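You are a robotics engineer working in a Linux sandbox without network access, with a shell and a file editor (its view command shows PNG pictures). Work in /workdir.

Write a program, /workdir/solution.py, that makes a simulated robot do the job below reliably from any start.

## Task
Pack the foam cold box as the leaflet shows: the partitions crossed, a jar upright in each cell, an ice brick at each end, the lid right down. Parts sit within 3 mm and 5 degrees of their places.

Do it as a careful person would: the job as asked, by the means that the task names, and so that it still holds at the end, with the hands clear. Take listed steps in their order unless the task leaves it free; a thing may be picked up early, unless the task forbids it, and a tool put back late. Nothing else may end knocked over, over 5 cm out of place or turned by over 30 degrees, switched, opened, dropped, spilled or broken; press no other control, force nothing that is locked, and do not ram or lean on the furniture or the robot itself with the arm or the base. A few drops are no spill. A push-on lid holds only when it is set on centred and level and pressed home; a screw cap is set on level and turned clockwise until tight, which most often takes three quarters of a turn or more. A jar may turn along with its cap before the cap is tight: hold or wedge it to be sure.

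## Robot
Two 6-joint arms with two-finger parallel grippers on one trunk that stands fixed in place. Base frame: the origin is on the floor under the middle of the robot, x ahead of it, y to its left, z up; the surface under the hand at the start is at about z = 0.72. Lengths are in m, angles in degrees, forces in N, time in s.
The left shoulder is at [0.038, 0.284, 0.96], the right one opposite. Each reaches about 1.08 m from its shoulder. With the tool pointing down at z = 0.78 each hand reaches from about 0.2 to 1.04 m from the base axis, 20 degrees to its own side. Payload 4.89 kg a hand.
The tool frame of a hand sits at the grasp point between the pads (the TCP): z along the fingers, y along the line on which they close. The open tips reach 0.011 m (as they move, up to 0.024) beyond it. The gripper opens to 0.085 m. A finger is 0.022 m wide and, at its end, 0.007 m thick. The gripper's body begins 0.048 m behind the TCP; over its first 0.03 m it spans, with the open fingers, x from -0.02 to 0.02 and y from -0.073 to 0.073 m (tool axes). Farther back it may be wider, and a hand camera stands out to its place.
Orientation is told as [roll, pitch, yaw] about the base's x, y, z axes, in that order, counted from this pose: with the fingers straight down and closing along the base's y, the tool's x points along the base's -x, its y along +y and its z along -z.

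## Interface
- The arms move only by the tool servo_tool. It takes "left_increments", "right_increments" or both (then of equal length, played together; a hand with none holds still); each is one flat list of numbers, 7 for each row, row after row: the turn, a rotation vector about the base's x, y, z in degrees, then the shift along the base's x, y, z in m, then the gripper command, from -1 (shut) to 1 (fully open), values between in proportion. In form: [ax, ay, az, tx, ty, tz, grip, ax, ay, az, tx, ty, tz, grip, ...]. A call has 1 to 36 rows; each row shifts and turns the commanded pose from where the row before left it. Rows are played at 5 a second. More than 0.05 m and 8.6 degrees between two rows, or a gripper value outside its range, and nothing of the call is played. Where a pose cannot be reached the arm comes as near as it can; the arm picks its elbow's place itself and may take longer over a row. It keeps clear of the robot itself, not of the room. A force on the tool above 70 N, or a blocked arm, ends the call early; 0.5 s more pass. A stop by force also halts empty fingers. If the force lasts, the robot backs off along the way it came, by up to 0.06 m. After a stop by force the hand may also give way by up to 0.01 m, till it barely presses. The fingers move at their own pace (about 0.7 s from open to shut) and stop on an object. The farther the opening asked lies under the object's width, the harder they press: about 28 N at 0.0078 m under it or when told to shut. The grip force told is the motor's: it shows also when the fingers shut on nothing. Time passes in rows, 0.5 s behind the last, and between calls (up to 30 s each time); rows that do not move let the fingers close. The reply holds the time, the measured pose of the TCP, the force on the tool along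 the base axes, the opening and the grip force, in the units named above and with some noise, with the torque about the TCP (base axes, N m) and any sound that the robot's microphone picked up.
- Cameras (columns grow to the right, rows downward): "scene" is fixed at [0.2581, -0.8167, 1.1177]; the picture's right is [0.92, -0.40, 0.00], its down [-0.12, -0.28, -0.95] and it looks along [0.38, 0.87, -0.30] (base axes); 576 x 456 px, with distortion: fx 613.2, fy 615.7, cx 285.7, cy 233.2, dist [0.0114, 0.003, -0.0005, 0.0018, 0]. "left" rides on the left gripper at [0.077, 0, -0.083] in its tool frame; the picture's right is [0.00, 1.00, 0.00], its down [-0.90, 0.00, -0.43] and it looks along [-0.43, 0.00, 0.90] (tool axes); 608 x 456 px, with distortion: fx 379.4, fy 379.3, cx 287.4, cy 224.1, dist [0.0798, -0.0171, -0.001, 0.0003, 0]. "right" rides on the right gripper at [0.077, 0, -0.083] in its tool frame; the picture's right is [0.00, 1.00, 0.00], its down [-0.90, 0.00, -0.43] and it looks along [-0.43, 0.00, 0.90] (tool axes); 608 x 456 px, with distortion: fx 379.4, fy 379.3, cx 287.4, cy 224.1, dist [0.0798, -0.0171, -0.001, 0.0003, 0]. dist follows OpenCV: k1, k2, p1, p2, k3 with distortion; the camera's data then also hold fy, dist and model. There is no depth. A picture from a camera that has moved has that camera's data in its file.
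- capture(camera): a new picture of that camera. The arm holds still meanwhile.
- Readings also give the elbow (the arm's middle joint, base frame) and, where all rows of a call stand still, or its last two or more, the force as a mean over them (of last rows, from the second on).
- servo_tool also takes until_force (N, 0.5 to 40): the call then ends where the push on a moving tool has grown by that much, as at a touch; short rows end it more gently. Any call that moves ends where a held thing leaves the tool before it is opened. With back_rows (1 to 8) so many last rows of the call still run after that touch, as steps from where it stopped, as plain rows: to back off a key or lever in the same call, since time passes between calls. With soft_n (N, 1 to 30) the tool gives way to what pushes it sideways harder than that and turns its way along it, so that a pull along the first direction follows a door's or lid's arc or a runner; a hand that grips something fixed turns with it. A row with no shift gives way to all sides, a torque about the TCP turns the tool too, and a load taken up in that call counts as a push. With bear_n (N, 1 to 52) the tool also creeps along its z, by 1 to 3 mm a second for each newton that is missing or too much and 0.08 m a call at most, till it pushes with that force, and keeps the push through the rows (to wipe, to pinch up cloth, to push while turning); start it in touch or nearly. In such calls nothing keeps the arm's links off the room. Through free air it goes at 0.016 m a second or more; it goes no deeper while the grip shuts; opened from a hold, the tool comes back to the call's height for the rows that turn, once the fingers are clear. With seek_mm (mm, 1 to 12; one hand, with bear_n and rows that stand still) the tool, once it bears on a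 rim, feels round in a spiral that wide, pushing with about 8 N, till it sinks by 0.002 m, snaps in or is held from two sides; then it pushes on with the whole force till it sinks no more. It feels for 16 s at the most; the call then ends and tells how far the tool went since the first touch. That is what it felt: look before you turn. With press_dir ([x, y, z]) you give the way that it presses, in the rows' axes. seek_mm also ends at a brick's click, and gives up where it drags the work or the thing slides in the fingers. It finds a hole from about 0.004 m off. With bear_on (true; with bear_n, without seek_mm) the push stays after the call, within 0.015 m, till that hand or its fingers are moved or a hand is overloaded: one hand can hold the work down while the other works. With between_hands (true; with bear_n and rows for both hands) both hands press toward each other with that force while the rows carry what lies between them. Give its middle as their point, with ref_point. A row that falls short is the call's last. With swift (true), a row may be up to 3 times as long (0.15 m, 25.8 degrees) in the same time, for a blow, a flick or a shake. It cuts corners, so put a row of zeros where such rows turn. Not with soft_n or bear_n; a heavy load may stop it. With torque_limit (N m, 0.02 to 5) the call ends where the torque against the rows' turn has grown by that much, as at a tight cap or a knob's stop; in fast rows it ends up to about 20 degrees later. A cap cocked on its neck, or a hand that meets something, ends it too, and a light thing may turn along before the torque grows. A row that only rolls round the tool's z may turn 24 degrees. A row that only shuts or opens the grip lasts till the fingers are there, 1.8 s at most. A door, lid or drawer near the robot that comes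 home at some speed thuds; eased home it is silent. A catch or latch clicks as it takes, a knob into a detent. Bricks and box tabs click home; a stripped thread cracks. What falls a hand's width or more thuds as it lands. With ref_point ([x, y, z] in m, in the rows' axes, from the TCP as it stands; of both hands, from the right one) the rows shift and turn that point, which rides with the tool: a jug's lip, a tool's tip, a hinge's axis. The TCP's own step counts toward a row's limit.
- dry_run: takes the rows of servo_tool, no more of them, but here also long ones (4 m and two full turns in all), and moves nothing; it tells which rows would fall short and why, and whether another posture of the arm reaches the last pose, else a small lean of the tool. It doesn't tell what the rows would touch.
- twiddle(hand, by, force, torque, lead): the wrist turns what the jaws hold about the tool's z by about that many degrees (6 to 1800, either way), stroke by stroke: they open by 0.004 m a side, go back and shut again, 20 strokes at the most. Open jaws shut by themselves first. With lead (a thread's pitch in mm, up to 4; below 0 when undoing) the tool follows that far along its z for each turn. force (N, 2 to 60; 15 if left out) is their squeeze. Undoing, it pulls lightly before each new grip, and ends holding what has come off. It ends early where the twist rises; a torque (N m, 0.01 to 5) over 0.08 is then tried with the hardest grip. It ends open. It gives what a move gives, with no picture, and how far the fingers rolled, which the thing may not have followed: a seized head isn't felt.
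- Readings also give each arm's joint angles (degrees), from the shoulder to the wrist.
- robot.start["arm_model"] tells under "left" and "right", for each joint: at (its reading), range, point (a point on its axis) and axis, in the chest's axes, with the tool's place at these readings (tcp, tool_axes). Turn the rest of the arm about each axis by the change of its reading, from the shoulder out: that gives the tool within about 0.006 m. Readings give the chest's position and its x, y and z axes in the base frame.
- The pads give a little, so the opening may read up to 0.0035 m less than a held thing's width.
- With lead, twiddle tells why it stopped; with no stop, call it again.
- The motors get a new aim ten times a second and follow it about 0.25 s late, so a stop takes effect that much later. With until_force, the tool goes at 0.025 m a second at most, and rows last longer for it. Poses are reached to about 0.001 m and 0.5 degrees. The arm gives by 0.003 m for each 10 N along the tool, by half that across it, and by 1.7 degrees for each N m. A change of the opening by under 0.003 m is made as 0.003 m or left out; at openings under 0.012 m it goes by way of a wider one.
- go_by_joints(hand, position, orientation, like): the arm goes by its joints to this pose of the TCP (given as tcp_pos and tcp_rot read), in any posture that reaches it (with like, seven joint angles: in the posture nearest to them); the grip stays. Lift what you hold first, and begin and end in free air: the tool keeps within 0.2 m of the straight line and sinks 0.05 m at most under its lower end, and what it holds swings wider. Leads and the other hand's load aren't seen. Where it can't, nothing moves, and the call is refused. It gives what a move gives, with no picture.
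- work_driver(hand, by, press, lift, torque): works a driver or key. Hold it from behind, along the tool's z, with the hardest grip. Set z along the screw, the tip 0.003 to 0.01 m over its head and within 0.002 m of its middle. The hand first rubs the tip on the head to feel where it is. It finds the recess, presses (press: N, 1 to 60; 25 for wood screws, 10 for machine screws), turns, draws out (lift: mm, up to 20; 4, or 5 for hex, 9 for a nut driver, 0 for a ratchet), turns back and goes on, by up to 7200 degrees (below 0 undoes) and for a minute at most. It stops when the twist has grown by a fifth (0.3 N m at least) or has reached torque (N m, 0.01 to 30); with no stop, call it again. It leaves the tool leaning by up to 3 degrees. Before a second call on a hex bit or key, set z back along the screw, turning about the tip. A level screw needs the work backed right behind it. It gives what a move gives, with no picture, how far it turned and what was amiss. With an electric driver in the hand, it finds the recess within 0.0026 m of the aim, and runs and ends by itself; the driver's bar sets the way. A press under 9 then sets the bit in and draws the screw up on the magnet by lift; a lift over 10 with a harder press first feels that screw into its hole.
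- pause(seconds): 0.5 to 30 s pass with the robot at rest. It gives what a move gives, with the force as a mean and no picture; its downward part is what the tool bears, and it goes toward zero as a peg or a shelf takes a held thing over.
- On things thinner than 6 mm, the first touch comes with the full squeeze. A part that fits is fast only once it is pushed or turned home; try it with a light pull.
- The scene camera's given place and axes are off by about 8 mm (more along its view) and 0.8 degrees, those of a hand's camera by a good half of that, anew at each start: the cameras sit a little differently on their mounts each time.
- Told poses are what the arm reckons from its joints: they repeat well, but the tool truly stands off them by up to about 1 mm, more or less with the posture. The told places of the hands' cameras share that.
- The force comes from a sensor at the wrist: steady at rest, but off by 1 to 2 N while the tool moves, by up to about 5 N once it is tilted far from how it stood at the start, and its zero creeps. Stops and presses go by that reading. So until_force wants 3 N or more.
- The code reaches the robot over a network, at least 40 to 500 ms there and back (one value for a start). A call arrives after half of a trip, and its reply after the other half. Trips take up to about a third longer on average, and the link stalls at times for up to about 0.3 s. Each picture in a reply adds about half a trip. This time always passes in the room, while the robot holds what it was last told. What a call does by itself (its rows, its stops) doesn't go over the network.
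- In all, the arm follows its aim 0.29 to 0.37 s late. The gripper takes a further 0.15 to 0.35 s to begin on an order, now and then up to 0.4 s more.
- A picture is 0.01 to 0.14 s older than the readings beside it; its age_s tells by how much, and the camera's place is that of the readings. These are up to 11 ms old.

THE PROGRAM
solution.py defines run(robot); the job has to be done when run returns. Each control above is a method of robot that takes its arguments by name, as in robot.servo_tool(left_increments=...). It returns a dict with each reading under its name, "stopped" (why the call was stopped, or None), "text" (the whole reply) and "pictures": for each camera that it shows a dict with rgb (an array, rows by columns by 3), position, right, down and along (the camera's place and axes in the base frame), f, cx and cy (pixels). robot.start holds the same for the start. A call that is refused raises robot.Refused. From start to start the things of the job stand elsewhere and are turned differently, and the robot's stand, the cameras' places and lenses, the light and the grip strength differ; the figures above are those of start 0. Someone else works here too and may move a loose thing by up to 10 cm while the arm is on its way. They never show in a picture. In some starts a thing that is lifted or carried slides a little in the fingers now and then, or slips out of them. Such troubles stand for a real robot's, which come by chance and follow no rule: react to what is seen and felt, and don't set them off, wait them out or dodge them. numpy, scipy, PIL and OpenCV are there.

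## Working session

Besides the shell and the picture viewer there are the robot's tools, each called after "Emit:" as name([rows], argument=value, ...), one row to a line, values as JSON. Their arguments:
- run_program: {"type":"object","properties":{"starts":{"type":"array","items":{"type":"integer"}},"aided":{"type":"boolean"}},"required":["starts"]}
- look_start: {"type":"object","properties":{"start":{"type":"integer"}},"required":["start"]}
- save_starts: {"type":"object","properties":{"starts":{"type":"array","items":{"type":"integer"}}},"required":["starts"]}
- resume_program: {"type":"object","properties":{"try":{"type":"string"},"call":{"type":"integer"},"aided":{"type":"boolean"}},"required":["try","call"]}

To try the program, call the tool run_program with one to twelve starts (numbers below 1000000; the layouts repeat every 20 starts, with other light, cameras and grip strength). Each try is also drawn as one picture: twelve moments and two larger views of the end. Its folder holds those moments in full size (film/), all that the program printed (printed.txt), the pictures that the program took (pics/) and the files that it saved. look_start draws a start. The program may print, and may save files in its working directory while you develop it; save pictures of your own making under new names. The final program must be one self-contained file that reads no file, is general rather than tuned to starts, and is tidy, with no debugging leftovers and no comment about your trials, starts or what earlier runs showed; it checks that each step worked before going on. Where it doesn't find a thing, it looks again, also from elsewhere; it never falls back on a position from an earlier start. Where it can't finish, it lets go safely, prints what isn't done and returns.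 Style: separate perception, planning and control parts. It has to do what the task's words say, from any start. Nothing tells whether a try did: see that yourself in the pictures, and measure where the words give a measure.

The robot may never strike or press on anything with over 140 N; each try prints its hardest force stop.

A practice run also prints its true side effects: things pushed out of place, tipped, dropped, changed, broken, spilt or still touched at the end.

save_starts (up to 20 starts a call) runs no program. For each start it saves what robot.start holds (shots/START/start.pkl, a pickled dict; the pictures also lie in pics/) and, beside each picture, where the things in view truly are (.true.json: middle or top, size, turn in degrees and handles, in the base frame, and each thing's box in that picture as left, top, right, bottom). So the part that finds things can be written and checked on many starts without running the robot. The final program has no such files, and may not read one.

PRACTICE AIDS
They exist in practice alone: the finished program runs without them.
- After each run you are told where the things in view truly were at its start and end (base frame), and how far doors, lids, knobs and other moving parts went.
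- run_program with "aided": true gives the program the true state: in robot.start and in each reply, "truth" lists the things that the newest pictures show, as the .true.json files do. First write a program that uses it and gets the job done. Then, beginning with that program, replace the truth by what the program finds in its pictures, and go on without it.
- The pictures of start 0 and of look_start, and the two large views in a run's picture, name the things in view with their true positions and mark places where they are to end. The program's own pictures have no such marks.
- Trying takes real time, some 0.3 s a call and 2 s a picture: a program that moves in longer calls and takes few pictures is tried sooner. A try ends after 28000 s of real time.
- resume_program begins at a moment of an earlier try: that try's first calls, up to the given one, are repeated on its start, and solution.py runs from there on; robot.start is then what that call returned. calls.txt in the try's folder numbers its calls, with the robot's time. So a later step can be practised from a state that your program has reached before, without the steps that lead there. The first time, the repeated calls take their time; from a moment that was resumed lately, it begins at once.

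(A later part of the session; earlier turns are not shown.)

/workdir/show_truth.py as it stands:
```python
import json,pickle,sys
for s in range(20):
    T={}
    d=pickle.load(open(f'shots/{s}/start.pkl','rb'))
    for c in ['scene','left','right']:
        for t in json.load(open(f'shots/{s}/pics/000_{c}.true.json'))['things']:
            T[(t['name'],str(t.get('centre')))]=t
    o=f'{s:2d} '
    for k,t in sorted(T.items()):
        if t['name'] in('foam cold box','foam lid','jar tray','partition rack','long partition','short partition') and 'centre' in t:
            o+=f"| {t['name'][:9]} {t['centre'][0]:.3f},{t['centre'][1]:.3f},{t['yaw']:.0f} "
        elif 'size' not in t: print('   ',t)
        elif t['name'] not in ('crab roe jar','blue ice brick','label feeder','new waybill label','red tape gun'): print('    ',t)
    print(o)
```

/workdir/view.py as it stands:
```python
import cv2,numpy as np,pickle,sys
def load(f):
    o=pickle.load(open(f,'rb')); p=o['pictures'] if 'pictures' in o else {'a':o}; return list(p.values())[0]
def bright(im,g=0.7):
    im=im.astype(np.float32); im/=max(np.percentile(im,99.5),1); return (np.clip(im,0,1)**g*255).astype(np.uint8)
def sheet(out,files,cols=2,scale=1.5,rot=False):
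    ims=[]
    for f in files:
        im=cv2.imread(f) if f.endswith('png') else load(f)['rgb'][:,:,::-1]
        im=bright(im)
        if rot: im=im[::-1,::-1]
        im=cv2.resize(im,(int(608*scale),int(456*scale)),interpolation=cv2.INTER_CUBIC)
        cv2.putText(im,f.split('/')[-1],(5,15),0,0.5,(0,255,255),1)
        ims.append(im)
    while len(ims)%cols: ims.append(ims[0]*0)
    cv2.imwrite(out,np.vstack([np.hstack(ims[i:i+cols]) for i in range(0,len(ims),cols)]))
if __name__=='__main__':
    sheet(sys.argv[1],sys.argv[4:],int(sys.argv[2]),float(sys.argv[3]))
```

View /workdir/tmp/a.png

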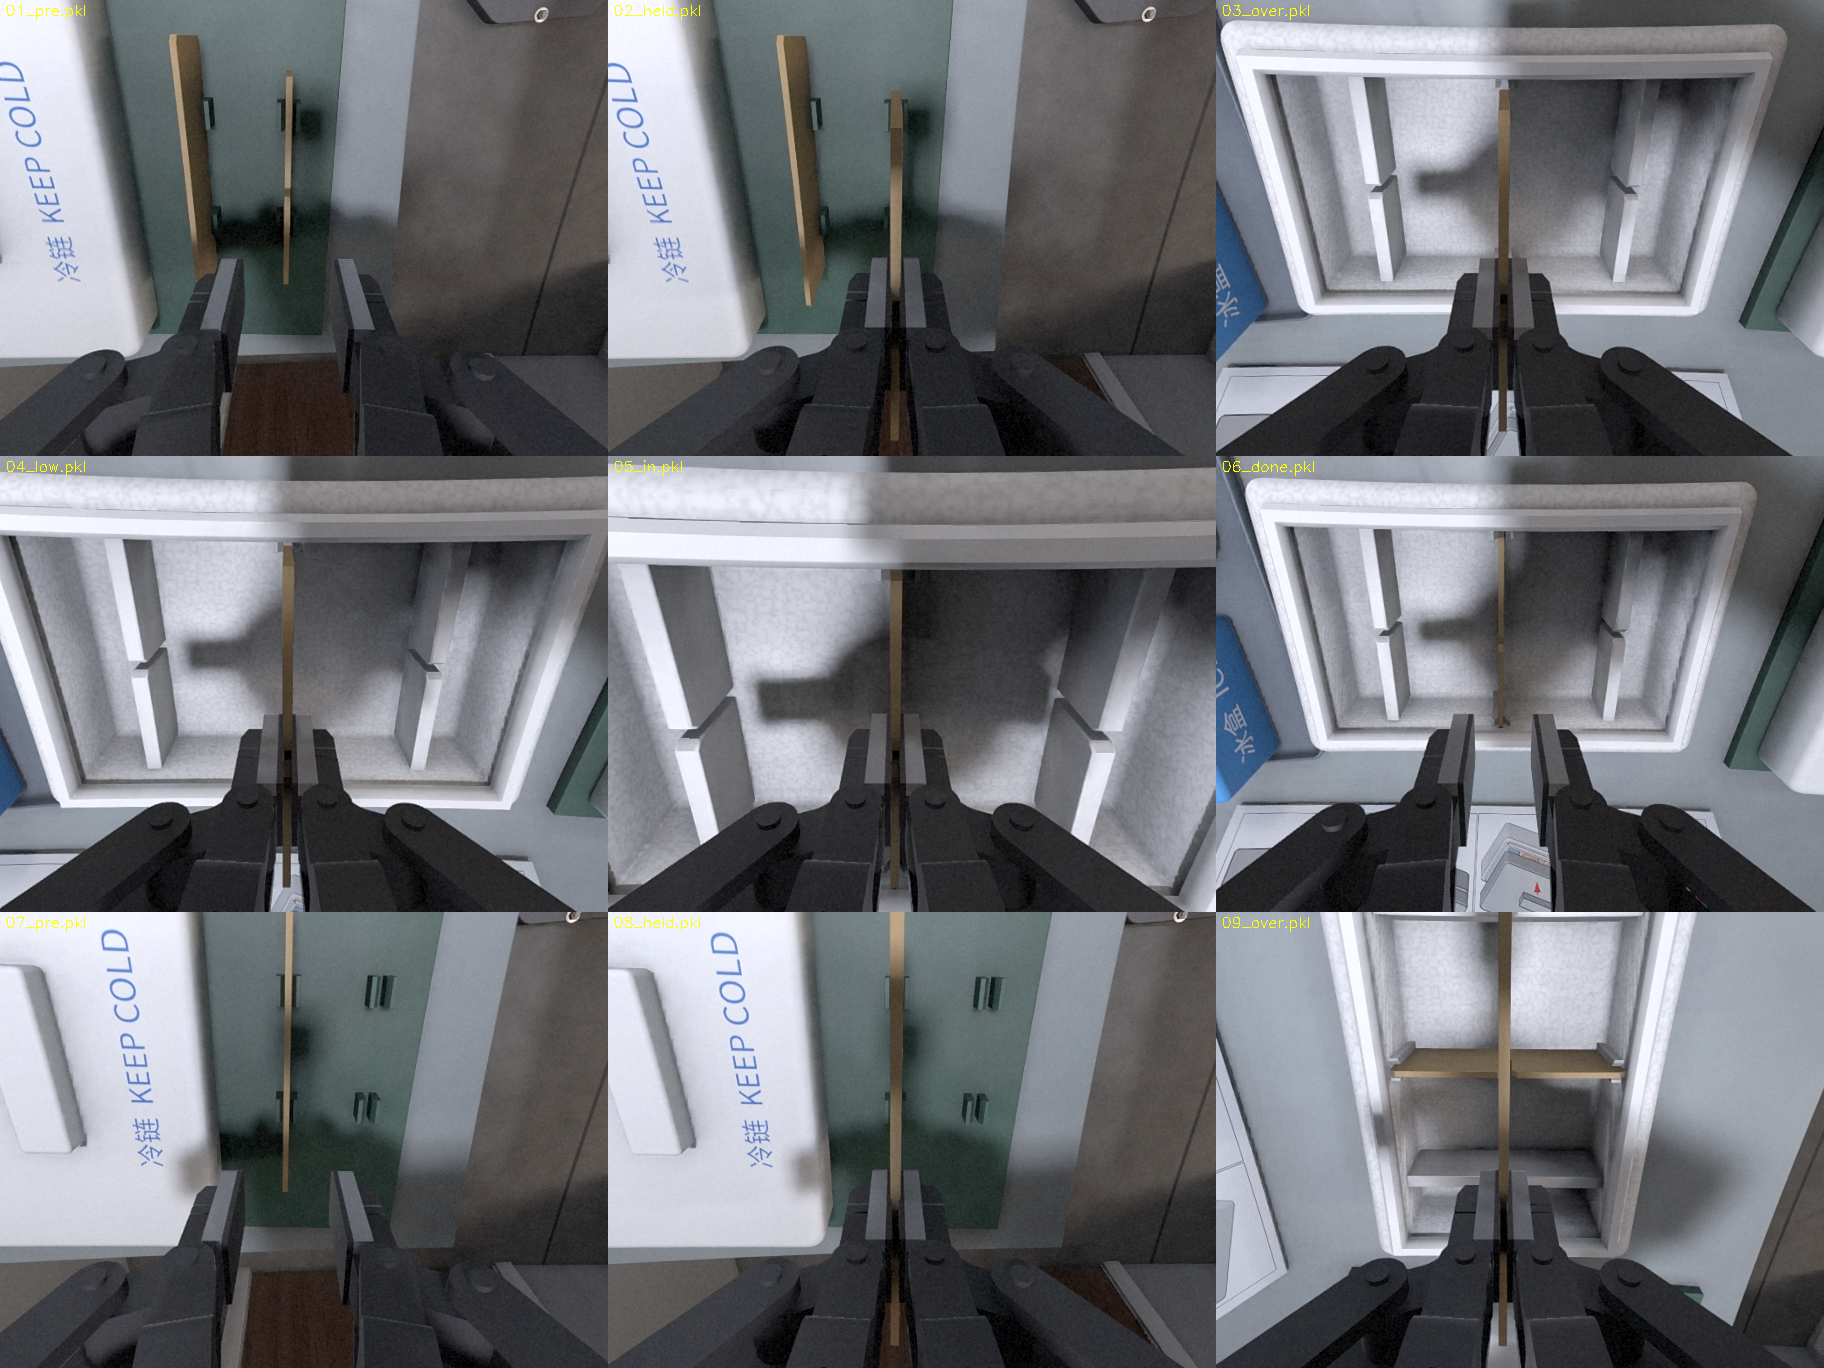

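View /workdir/tmp/b.png

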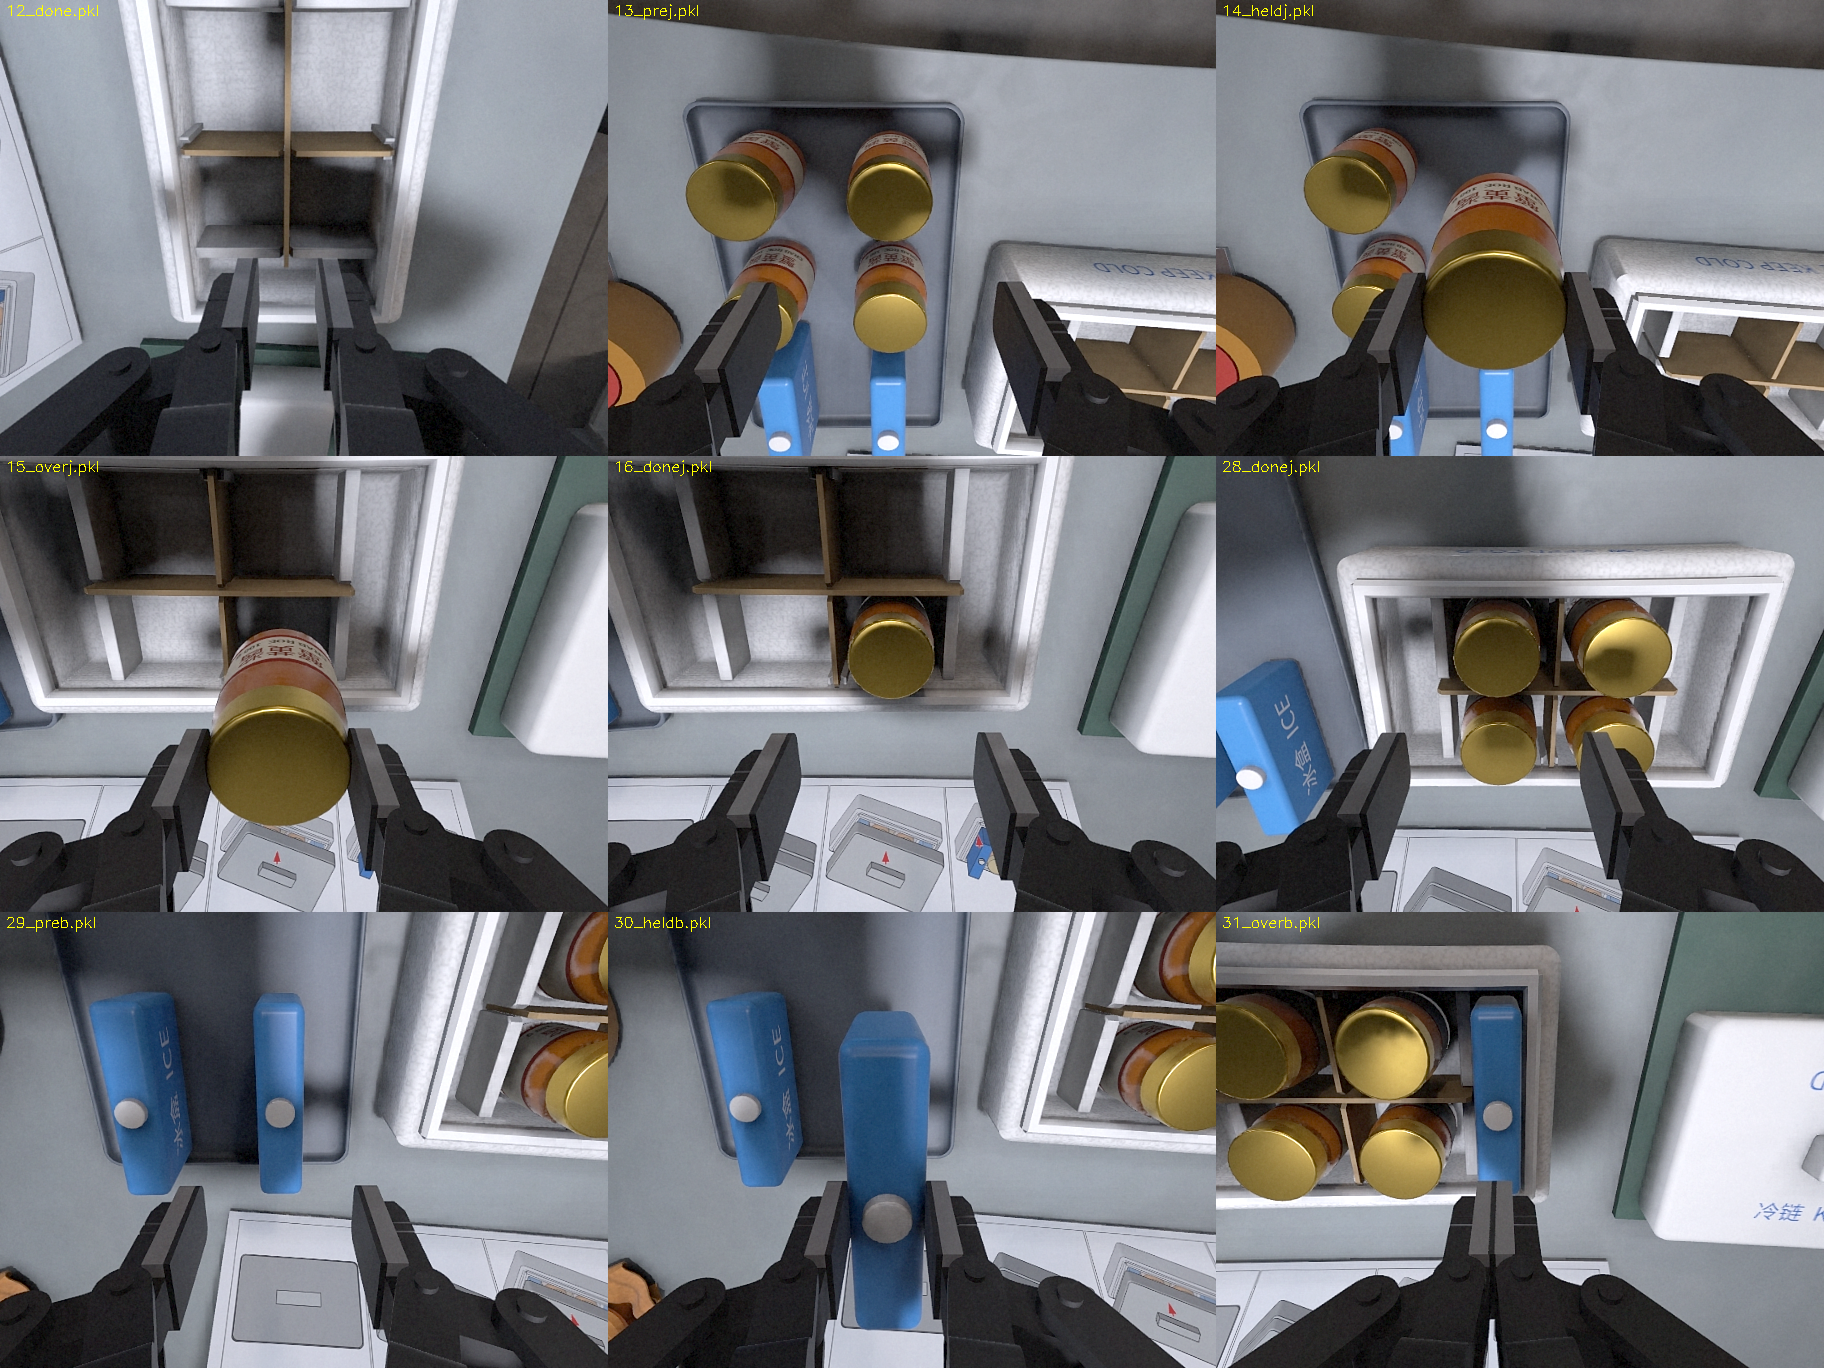

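View /workdir/tmp/c.png

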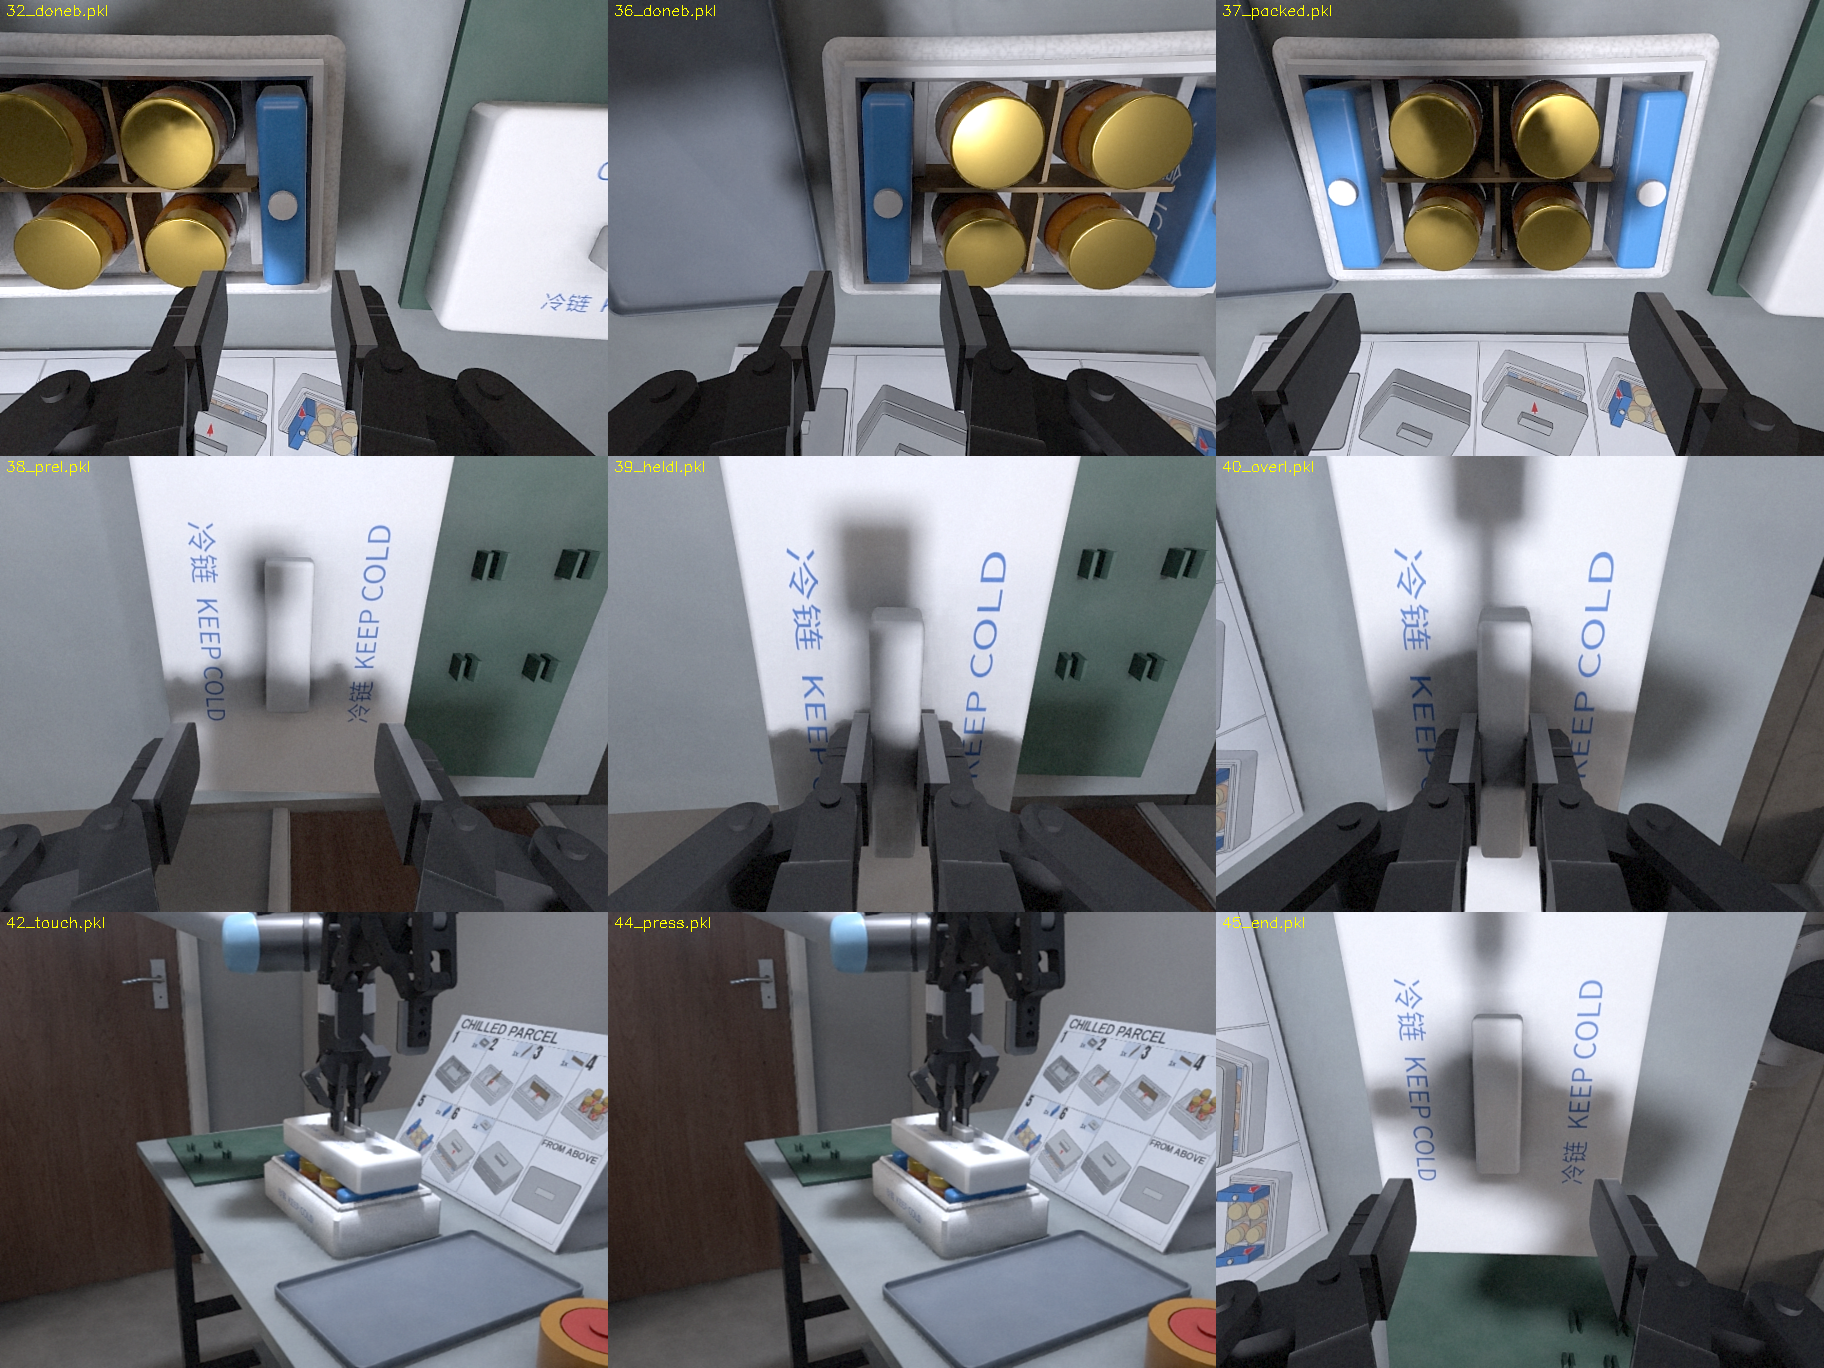

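```bash
cd /workdir && ls runs/005_start1/*.pkl && python3 view.py tmp/a.png 3 1.0 runs/005_start1/*.pkl; python3 view.py tmp/b.png 4 0.75 $(for i in 0 1 2 3 4 5 6 7; do echo shots/$i/pics/*left.png shots/$i/pics/*right.png; done); python3 show_truth.py 2>/dev/null | head -30
```

```text
runs/005_start1/lid_a.pkl
runs/005_start1/lid_b.pkl
runs/005_start1/lid_c.pkl
runs/005_start1/lid_d.pkl
runs/005_start1/lid_e.pkl
runs/005_start1/lid_f.pkl
runs/005_start1/side0.pkl
runs/005_start1/side1.pkl
runs/005_start1/side2.pkl
 0 | foam cold 0.659,-0.045,-90 | foam lid 0.706,0.290,-93 | jar tray 0.635,-0.287,-85 | long part 0.580,0.298,-93 | partition 0.648,0.293,-93 | short par 0.528,0.301,-93 
 1 | foam cold 0.700,-0.040,-90 | foam lid 0.764,0.295,-89 | jar tray 0.680,-0.293,-96 | long part 0.638,0.292,-89 | partition 0.706,0.294,-89 | short par 0.586,0.291,-89 
 2 | foam cold 0.742,-0.091,-91 | foam lid 0.807,0.251,-91 | jar tray 0.754,-0.340,-84 | long part 0.681,0.253,-91 | partition 0.749,0.252,-91 | short par 0.629,0.255,-91 
 3 | foam cold 0.750,0.060,-90 | foam lid 0.841,0.386,164 | jar tray 0.724,-0.188,-94 | long part 0.679,0.383,-91 | partition 0.747,0.382,-91 | short par 0.627,0.384,-91 
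 4 | foam cold 0.757,0.059,-83 | foam lid 0.821,0.423,-37 | jar tray 0.742,-0.198,-83 | long part 0.659,0.387,-90 | partition 0.727,0.387,-90 | short par 0.607,0.386,-90 
 5 | foam cold 0.740,0.009,-122 | foam lid 0.800,0.374,-95 | jar tray 0.724,-0.256,-87 | long part 0.691,0.333,-87 | partition 0.759,0.337,-87 | short par 0.639,0.331,-87 
    {'name': 'orange t-shirt', 'centre': [1.045, -0.386, 0.748], 'corners': [[1.029, -0.497, 0.731], [1.162, -0.435, 0.728], [1.05, -0.287, 0.758], [0.954, -0.308, 0.733]], 'top_z': 0.793, 'own_corners': [[0.982, -0.368, 0.722], [1.01, -0.456, 0.722], [1.041, -0.483, 0.721], [1.001, -0.304, 0.721]], 'lies_open': 0.21, 'neck': [1.145, -0.407, 0.722], 'box': [162, 356, 334, 461]}
 6 | foam cold 0.700,0.101,-90 | foam lid 0.730,0.435,-88 | jar tray 0.722,-0.156,-89 | long part 0.604,0.431,-88 | partition 0.672,0.434,-88 | short par 0.552,0.430,-88 
 7 | foam cold 0.720,0.003,-81 | foam lid 0.800,0.335,-92 | jar tray 0.756,-0.258,-90 | long part 0.674,0.340,-92 | partition 0.742,0.338,-92 | short par 0.622,0.342,-92 
 8 | foam cold 0.724,-0.045,-89 | foam lid 0.824,0.328,86 | jar tray 0.684,-0.292,-94 | long part 0.656,0.292,-91 | partition 0.724,0.291,-91 | short par 0.604,0.292,-91 
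     {'name': 'cold box leaflet', 'centre': [1.026, 0.007, 0.853], 'size': [0.42, 0.193, 0.265], 'yaw': -88.0, 'tilt': 0, 'foot_top_z': [0.72, 0.985], 'box': [346, 337, 614, 468]}
 9 | foam cold 0.780,0.050,-79 | foam lid 0.872,0.418,-25 | jar tray 0.742,-0.202,-89 | long part 0.707,0.408,-92 | partition 0.775,0.406,-92 | short par 0.655,0.409,-92 
10 | foam cold 0.682,-0.051,-99 | foam lid 0.758,0.308,-90 | jar tray 0.705,-0.298,-88 | long part 0.632,0.307,-90 | partition 0.700,0.307,-90 | short par 0.580,0.307,-90 
11 | foam cold 0.735,-0.044,-87 | foam lid 0.783,0.288,89 | jar tray 0.675,-0.288,-87 | long part 0.622,0.308,-94 | partition 0.689,0.303,-94 | short par 0.570,0.312,-94 
12 | foam cold 0.691,-0.043,-90 | foam lid 0.793,0.305,-88 | jar tray 0.714,-0.289,-96 | long part 0.667,0.299,-88 | partition 0.735,0.302,-88 | short par 0.615,0.297,-88 
13 | foam cold 0.706,0.009,-83 | foam lid 0.827,0.355,-88 | jar tray 0.768,-0.248,-84 | long part 0.701,0.350,-88 | partition 0.769,0.353,-88 | short par 0.649,0.348,-88 
14 | foam cold 0.662,-0.053,-90 | foam lid 0.740,0.283,-95 | jar tray 0.705,-0.292,-93 | long part 0.615,0.295,-95 | partition 0.683,0.289,-95 | short par 0.563,0.300,-95 
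15 | foam cold 0.709,-0.042,-86 | foam lid 0.750,0.280,-92 | jar tray 0.715,-0.296,-90 | long part 0.624,0.284,-92 | partition 0.692,0.282,-92 | short par 0.572,0.285,-92 
16 | foam cold 0.718,-0.042,-90 | foam lid 0.741,0.315,-89 | jar tray 0.687,-0.304,-93 | long part 0.619,0.300,-98 | partition 0.686,0.290,-98 | short par 0.567,0.307,-98 
17 | foam cold 0.700,-0.040,-90 | foam lid 0.796,0.313,-10 | jar tray 0.679,-0.290,-96 | long part 0.636,0.296,-97 | partition 0.703,0.287,-97 | short par 0.584,0.302,-97 
18 | foam cold 0.738,0.055,-109 | foam lid 0.793,0.387,-92 | jar tray 0.732,-0.207,-93 | long part 0.667,0.392,-92 | short par 0.615,0.394,-92 
19 | foam cold 0.686,-0.044,-111 | foam lid 0.757,0.283,-99 | jar tray 0.697,-0.304,-93 | long part 0.633,0.302,-99 | partition 0.700,0.291,-99 | short par 0.582,0.309,-99 
```

View /workdir/tmp/a.png

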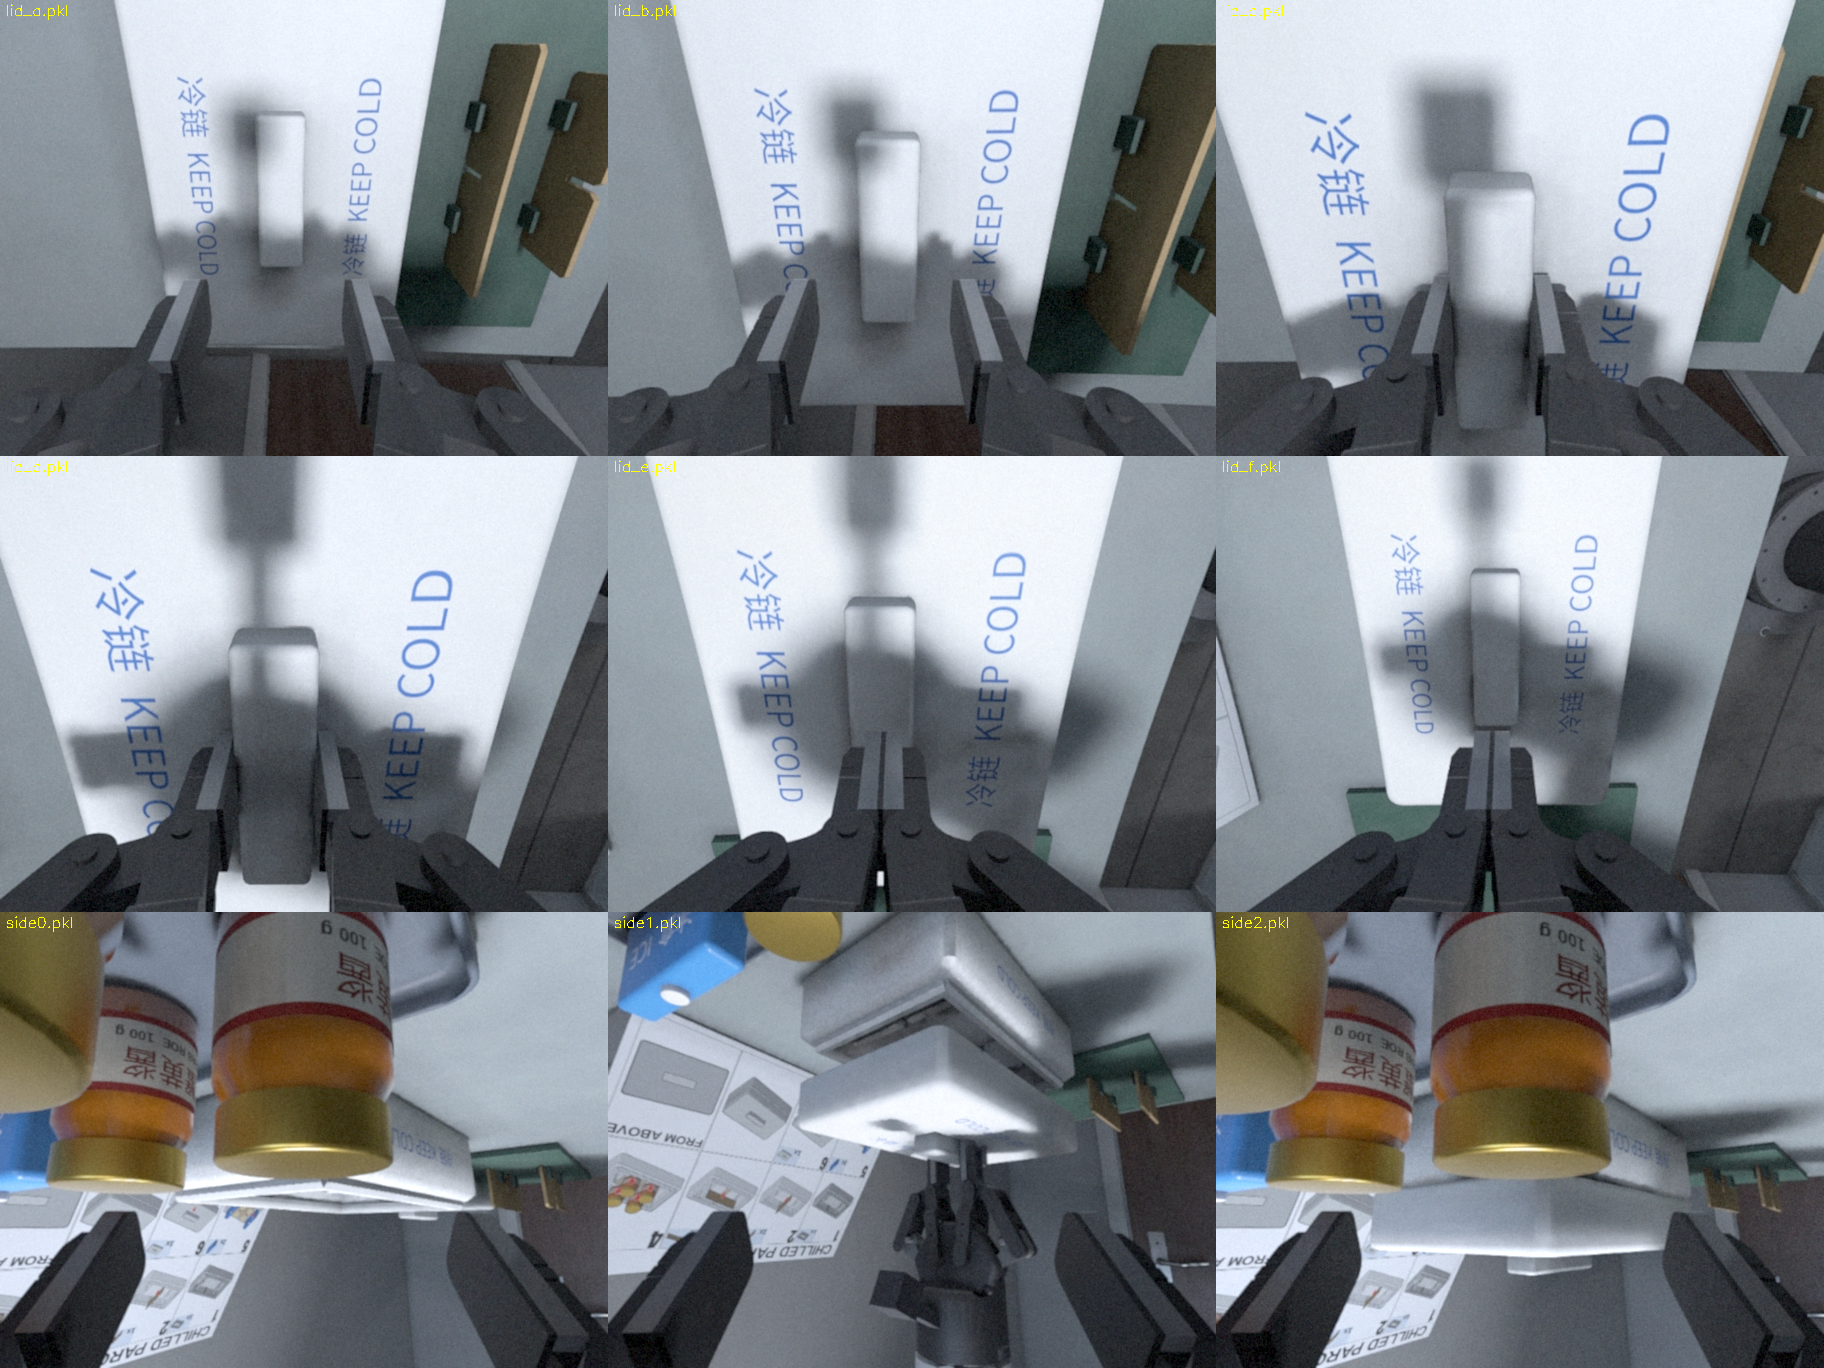

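View /workdir/tmp/b.png

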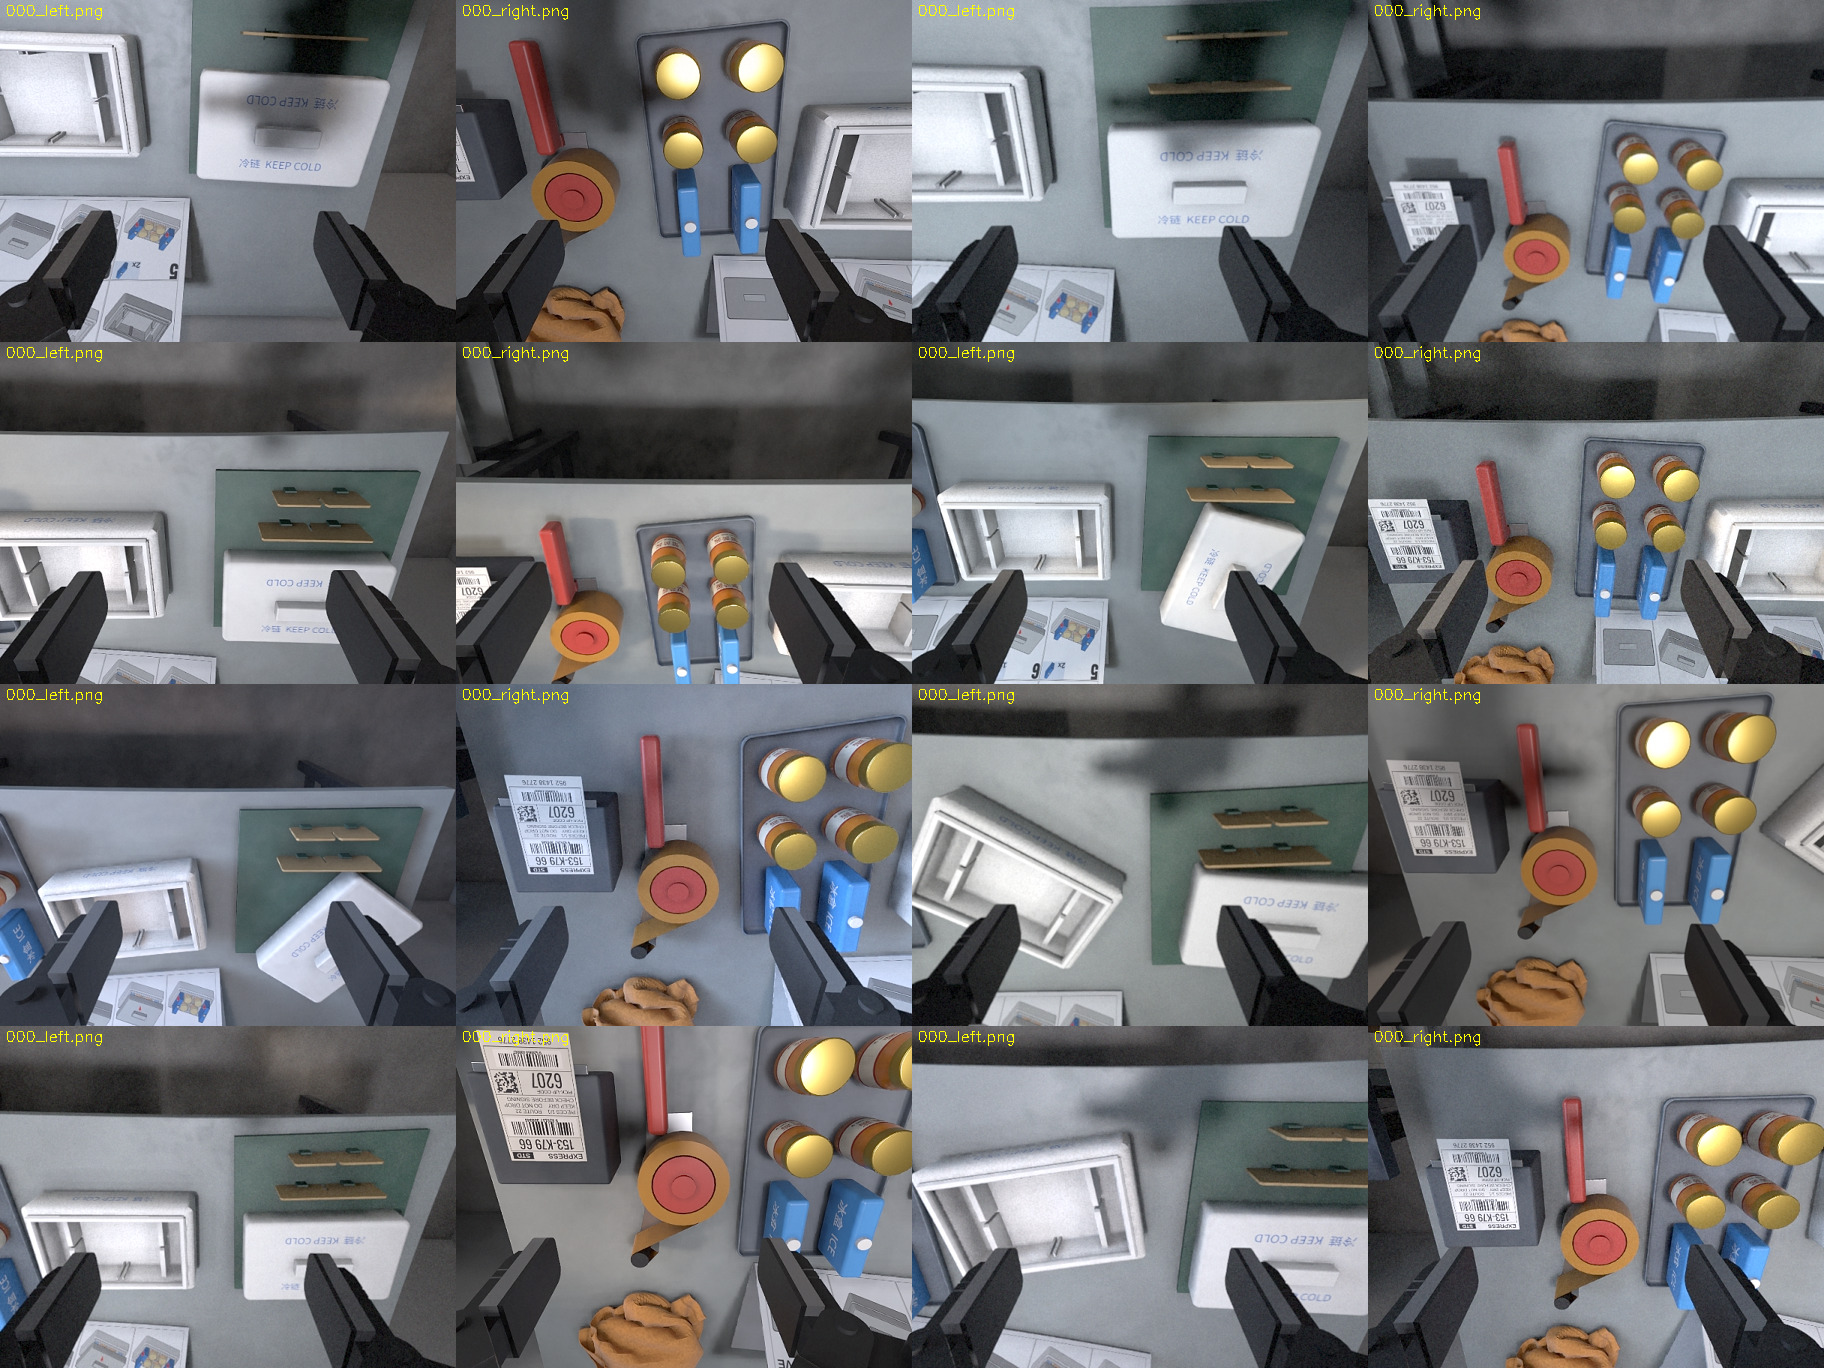

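```bash
cd /workdir && df -h . | tail -1; du -sh runs shots; ls runs/003_start0/pics | head -8; cat runs/003_start0/pics/$(ls runs/003_start0/pics | grep json | sed -n 5p); python3 - <<'E'
import pickle,cv2,numpy as np,glob
o=pickle.load(open('runs/003_start0/01_pre.pkl','rb'))
p=o['pictures']['left']; print({k:v for k,v in p.items() if k!='rgb'}, o['taken'], o['text'])
for f in sorted(glob.glob('runs/003_start0/pics/*.png'))[:6]:
    im=cv2.imread(f)[:,:,::-1]
    print(f, im.shape==p['rgb'].shape and (im==p['rgb']).all())
for t in o['truth']: print(t)
E
```

```text
/dev/vda        252G  1.7G   80G   2% /
172M	runs
69M	shots
000_left.json
000_left.png
000_right.json
000_right.png
000_scene.json
000_scene.png
003_left.json
003_left.png
{"position": [0.5231, 0.224, 0.9631], "right": [-0.9987, 0.051, -0.0014], "down": [0.0455, 0.9019, 0.4295], "along": [0.0231, 0.4289, -0.903], "f": 379.4, "cx": 287.4, "cy": 224.1, "fy": 379.3, "dist": [0.0798, -0.0171, -0.001, 0.0003, 0], "model": "radial", "age_s": 0.112}{'position': array([0.5231, 0.2241, 0.9631]), 'right': array([-0.9987,  0.05  , -0.0023]), 'down': array([0.0441, 0.902 , 0.4294]), 'along': array([ 0.0235,  0.4288, -0.9031]), 'f': 379.4, 'cx': 287.4, 'cy': 224.1, 'fy': 379.3, 'dist': array([ 0.0798, -0.0171, -0.001 ,  0.0003,  0.    ]), 'model': 'radial', 'age_s': 0.115}  taken
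runs/003_start0/pics/000_left.png False
runs/003_start0/pics/000_right.png False
runs/003_start0/pics/000_scene.png False
runs/003_start0/pics/003_left.png True
runs/003_start0/pics/011_left.png False
runs/003_start0/pics/013_left.png False
{'name': 'foam cold box', 'centre': [0.659, -0.045, 0.755], 'size': [0.25, 0.16, 0.07], 'yaw': -90.0, 'tilt': 0, 'foot_top_z': [0.72, 0.79]}
{'name': 'short partition', 'centre': [0.528, 0.301, 0.754], 'size': [0.118, 0.003, 0.05], 'yaw': -93.0, 'tilt': 0, 'foot_top_z': [0.729, 0.779]}
{'name': 'long partition', 'centre': [0.58, 0.298, 0.754], 'size': [0.15, 0.003, 0.05], 'yaw': -93.0, 'tilt': 0, 'foot_top_z': [0.729, 0.779]}
{'name': 'crab roe jar', 'centre': [0.607, -0.247, 0.76], 'size': [0.05, 0.05, 0.072], 'yaw': -85.0, 'tilt': 0, 'foot_top_z': [0.724, 0.796]}
{'name': 'crab roe jar', 'centre': [0.614, -0.331, 0.76], 'size': [0.05, 0.05, 0.072], 'yaw': -85.0, 'tilt': 0, 'foot_top_z': [0.724, 0.796]}
{'name': 'crab roe jar', 'centre': [0.525, -0.254, 0.76], 'size': [0.05, 0.05, 0.072], 'yaw': -85.0, 'tilt': 0, 'foot_top_z': [0.724, 0.796]}
{'name': 'crab roe jar', 'centre': [0.532, -0.338, 0.76], 'size': [0.05, 0.05, 0.072], 'yaw': -85.0, 'tilt': 0, 'foot_top_z': [0.724, 0.796]}
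{'name': 'blue ice brick', 'centre': [0.717, -0.24, 0.759], 'size': [0.026, 0.112, 0.071], 'yaw': -85.0, 'tilt': 0, 'foot_top_z': [0.724, 0.795]}
{'name': 'blue ice brick', 'centre': [0.723, -0.32, 0.759], 'size': [0.026, 0.112, 0.071], 'yaw': -85.0, 'tilt': 0, 'foot_top_z': [0.724, 0.795]}
{'name': 'foam lid', 'centre': [0.706, 0.29, 0.759], 'size': [0.25, 0.16, 0.06], 'yaw': -93.0, 'tilt': 0, 'foot_top_z': [0.729, 0.789]}
{'name': 'partition rack', 'centre': [0.648, 0.293, 0.732], 'size': [0.28, 0.3, 0.025], 'yaw': -93.0, 'tilt': 0, 'foot_top_z': [0.72, 0.745]}
{'name': 'new waybill label', 'centre': [0.595, -0.615, 0.795], 'size': [0.076, 0.114, 0.0], 'yaw': -90.0, 'tilt': 0, 'foot_top_z': [0.794, 0.796]}
{'name': 'red tape gun', 'centre': [0.654, -0.486, 0.749], 'size': [0.307, 0.125, 0.058], 'yaw': 2.0, 'tilt': 0, 'foot_top_z': [0.72, 0.778], 'handles': [[0.561, -0.507, 0.749]]}
{'name': 'jar tray', 'centre': [0.635, -0.287, 0.727], 'size': [0.18, 0.3, 0.014], 'yaw': -85.0, 'tilt': 0, 'foot_top_z': [0.72, 0.734]}
{'name': 'label feeder', 'centre': [0.621, -0.615, 0.757], 'size': [0.12, 0.118, 0.075], 'yaw': -90.0, 'tilt': 0, 'foot_top_z': [0.72, 0.795]}
```

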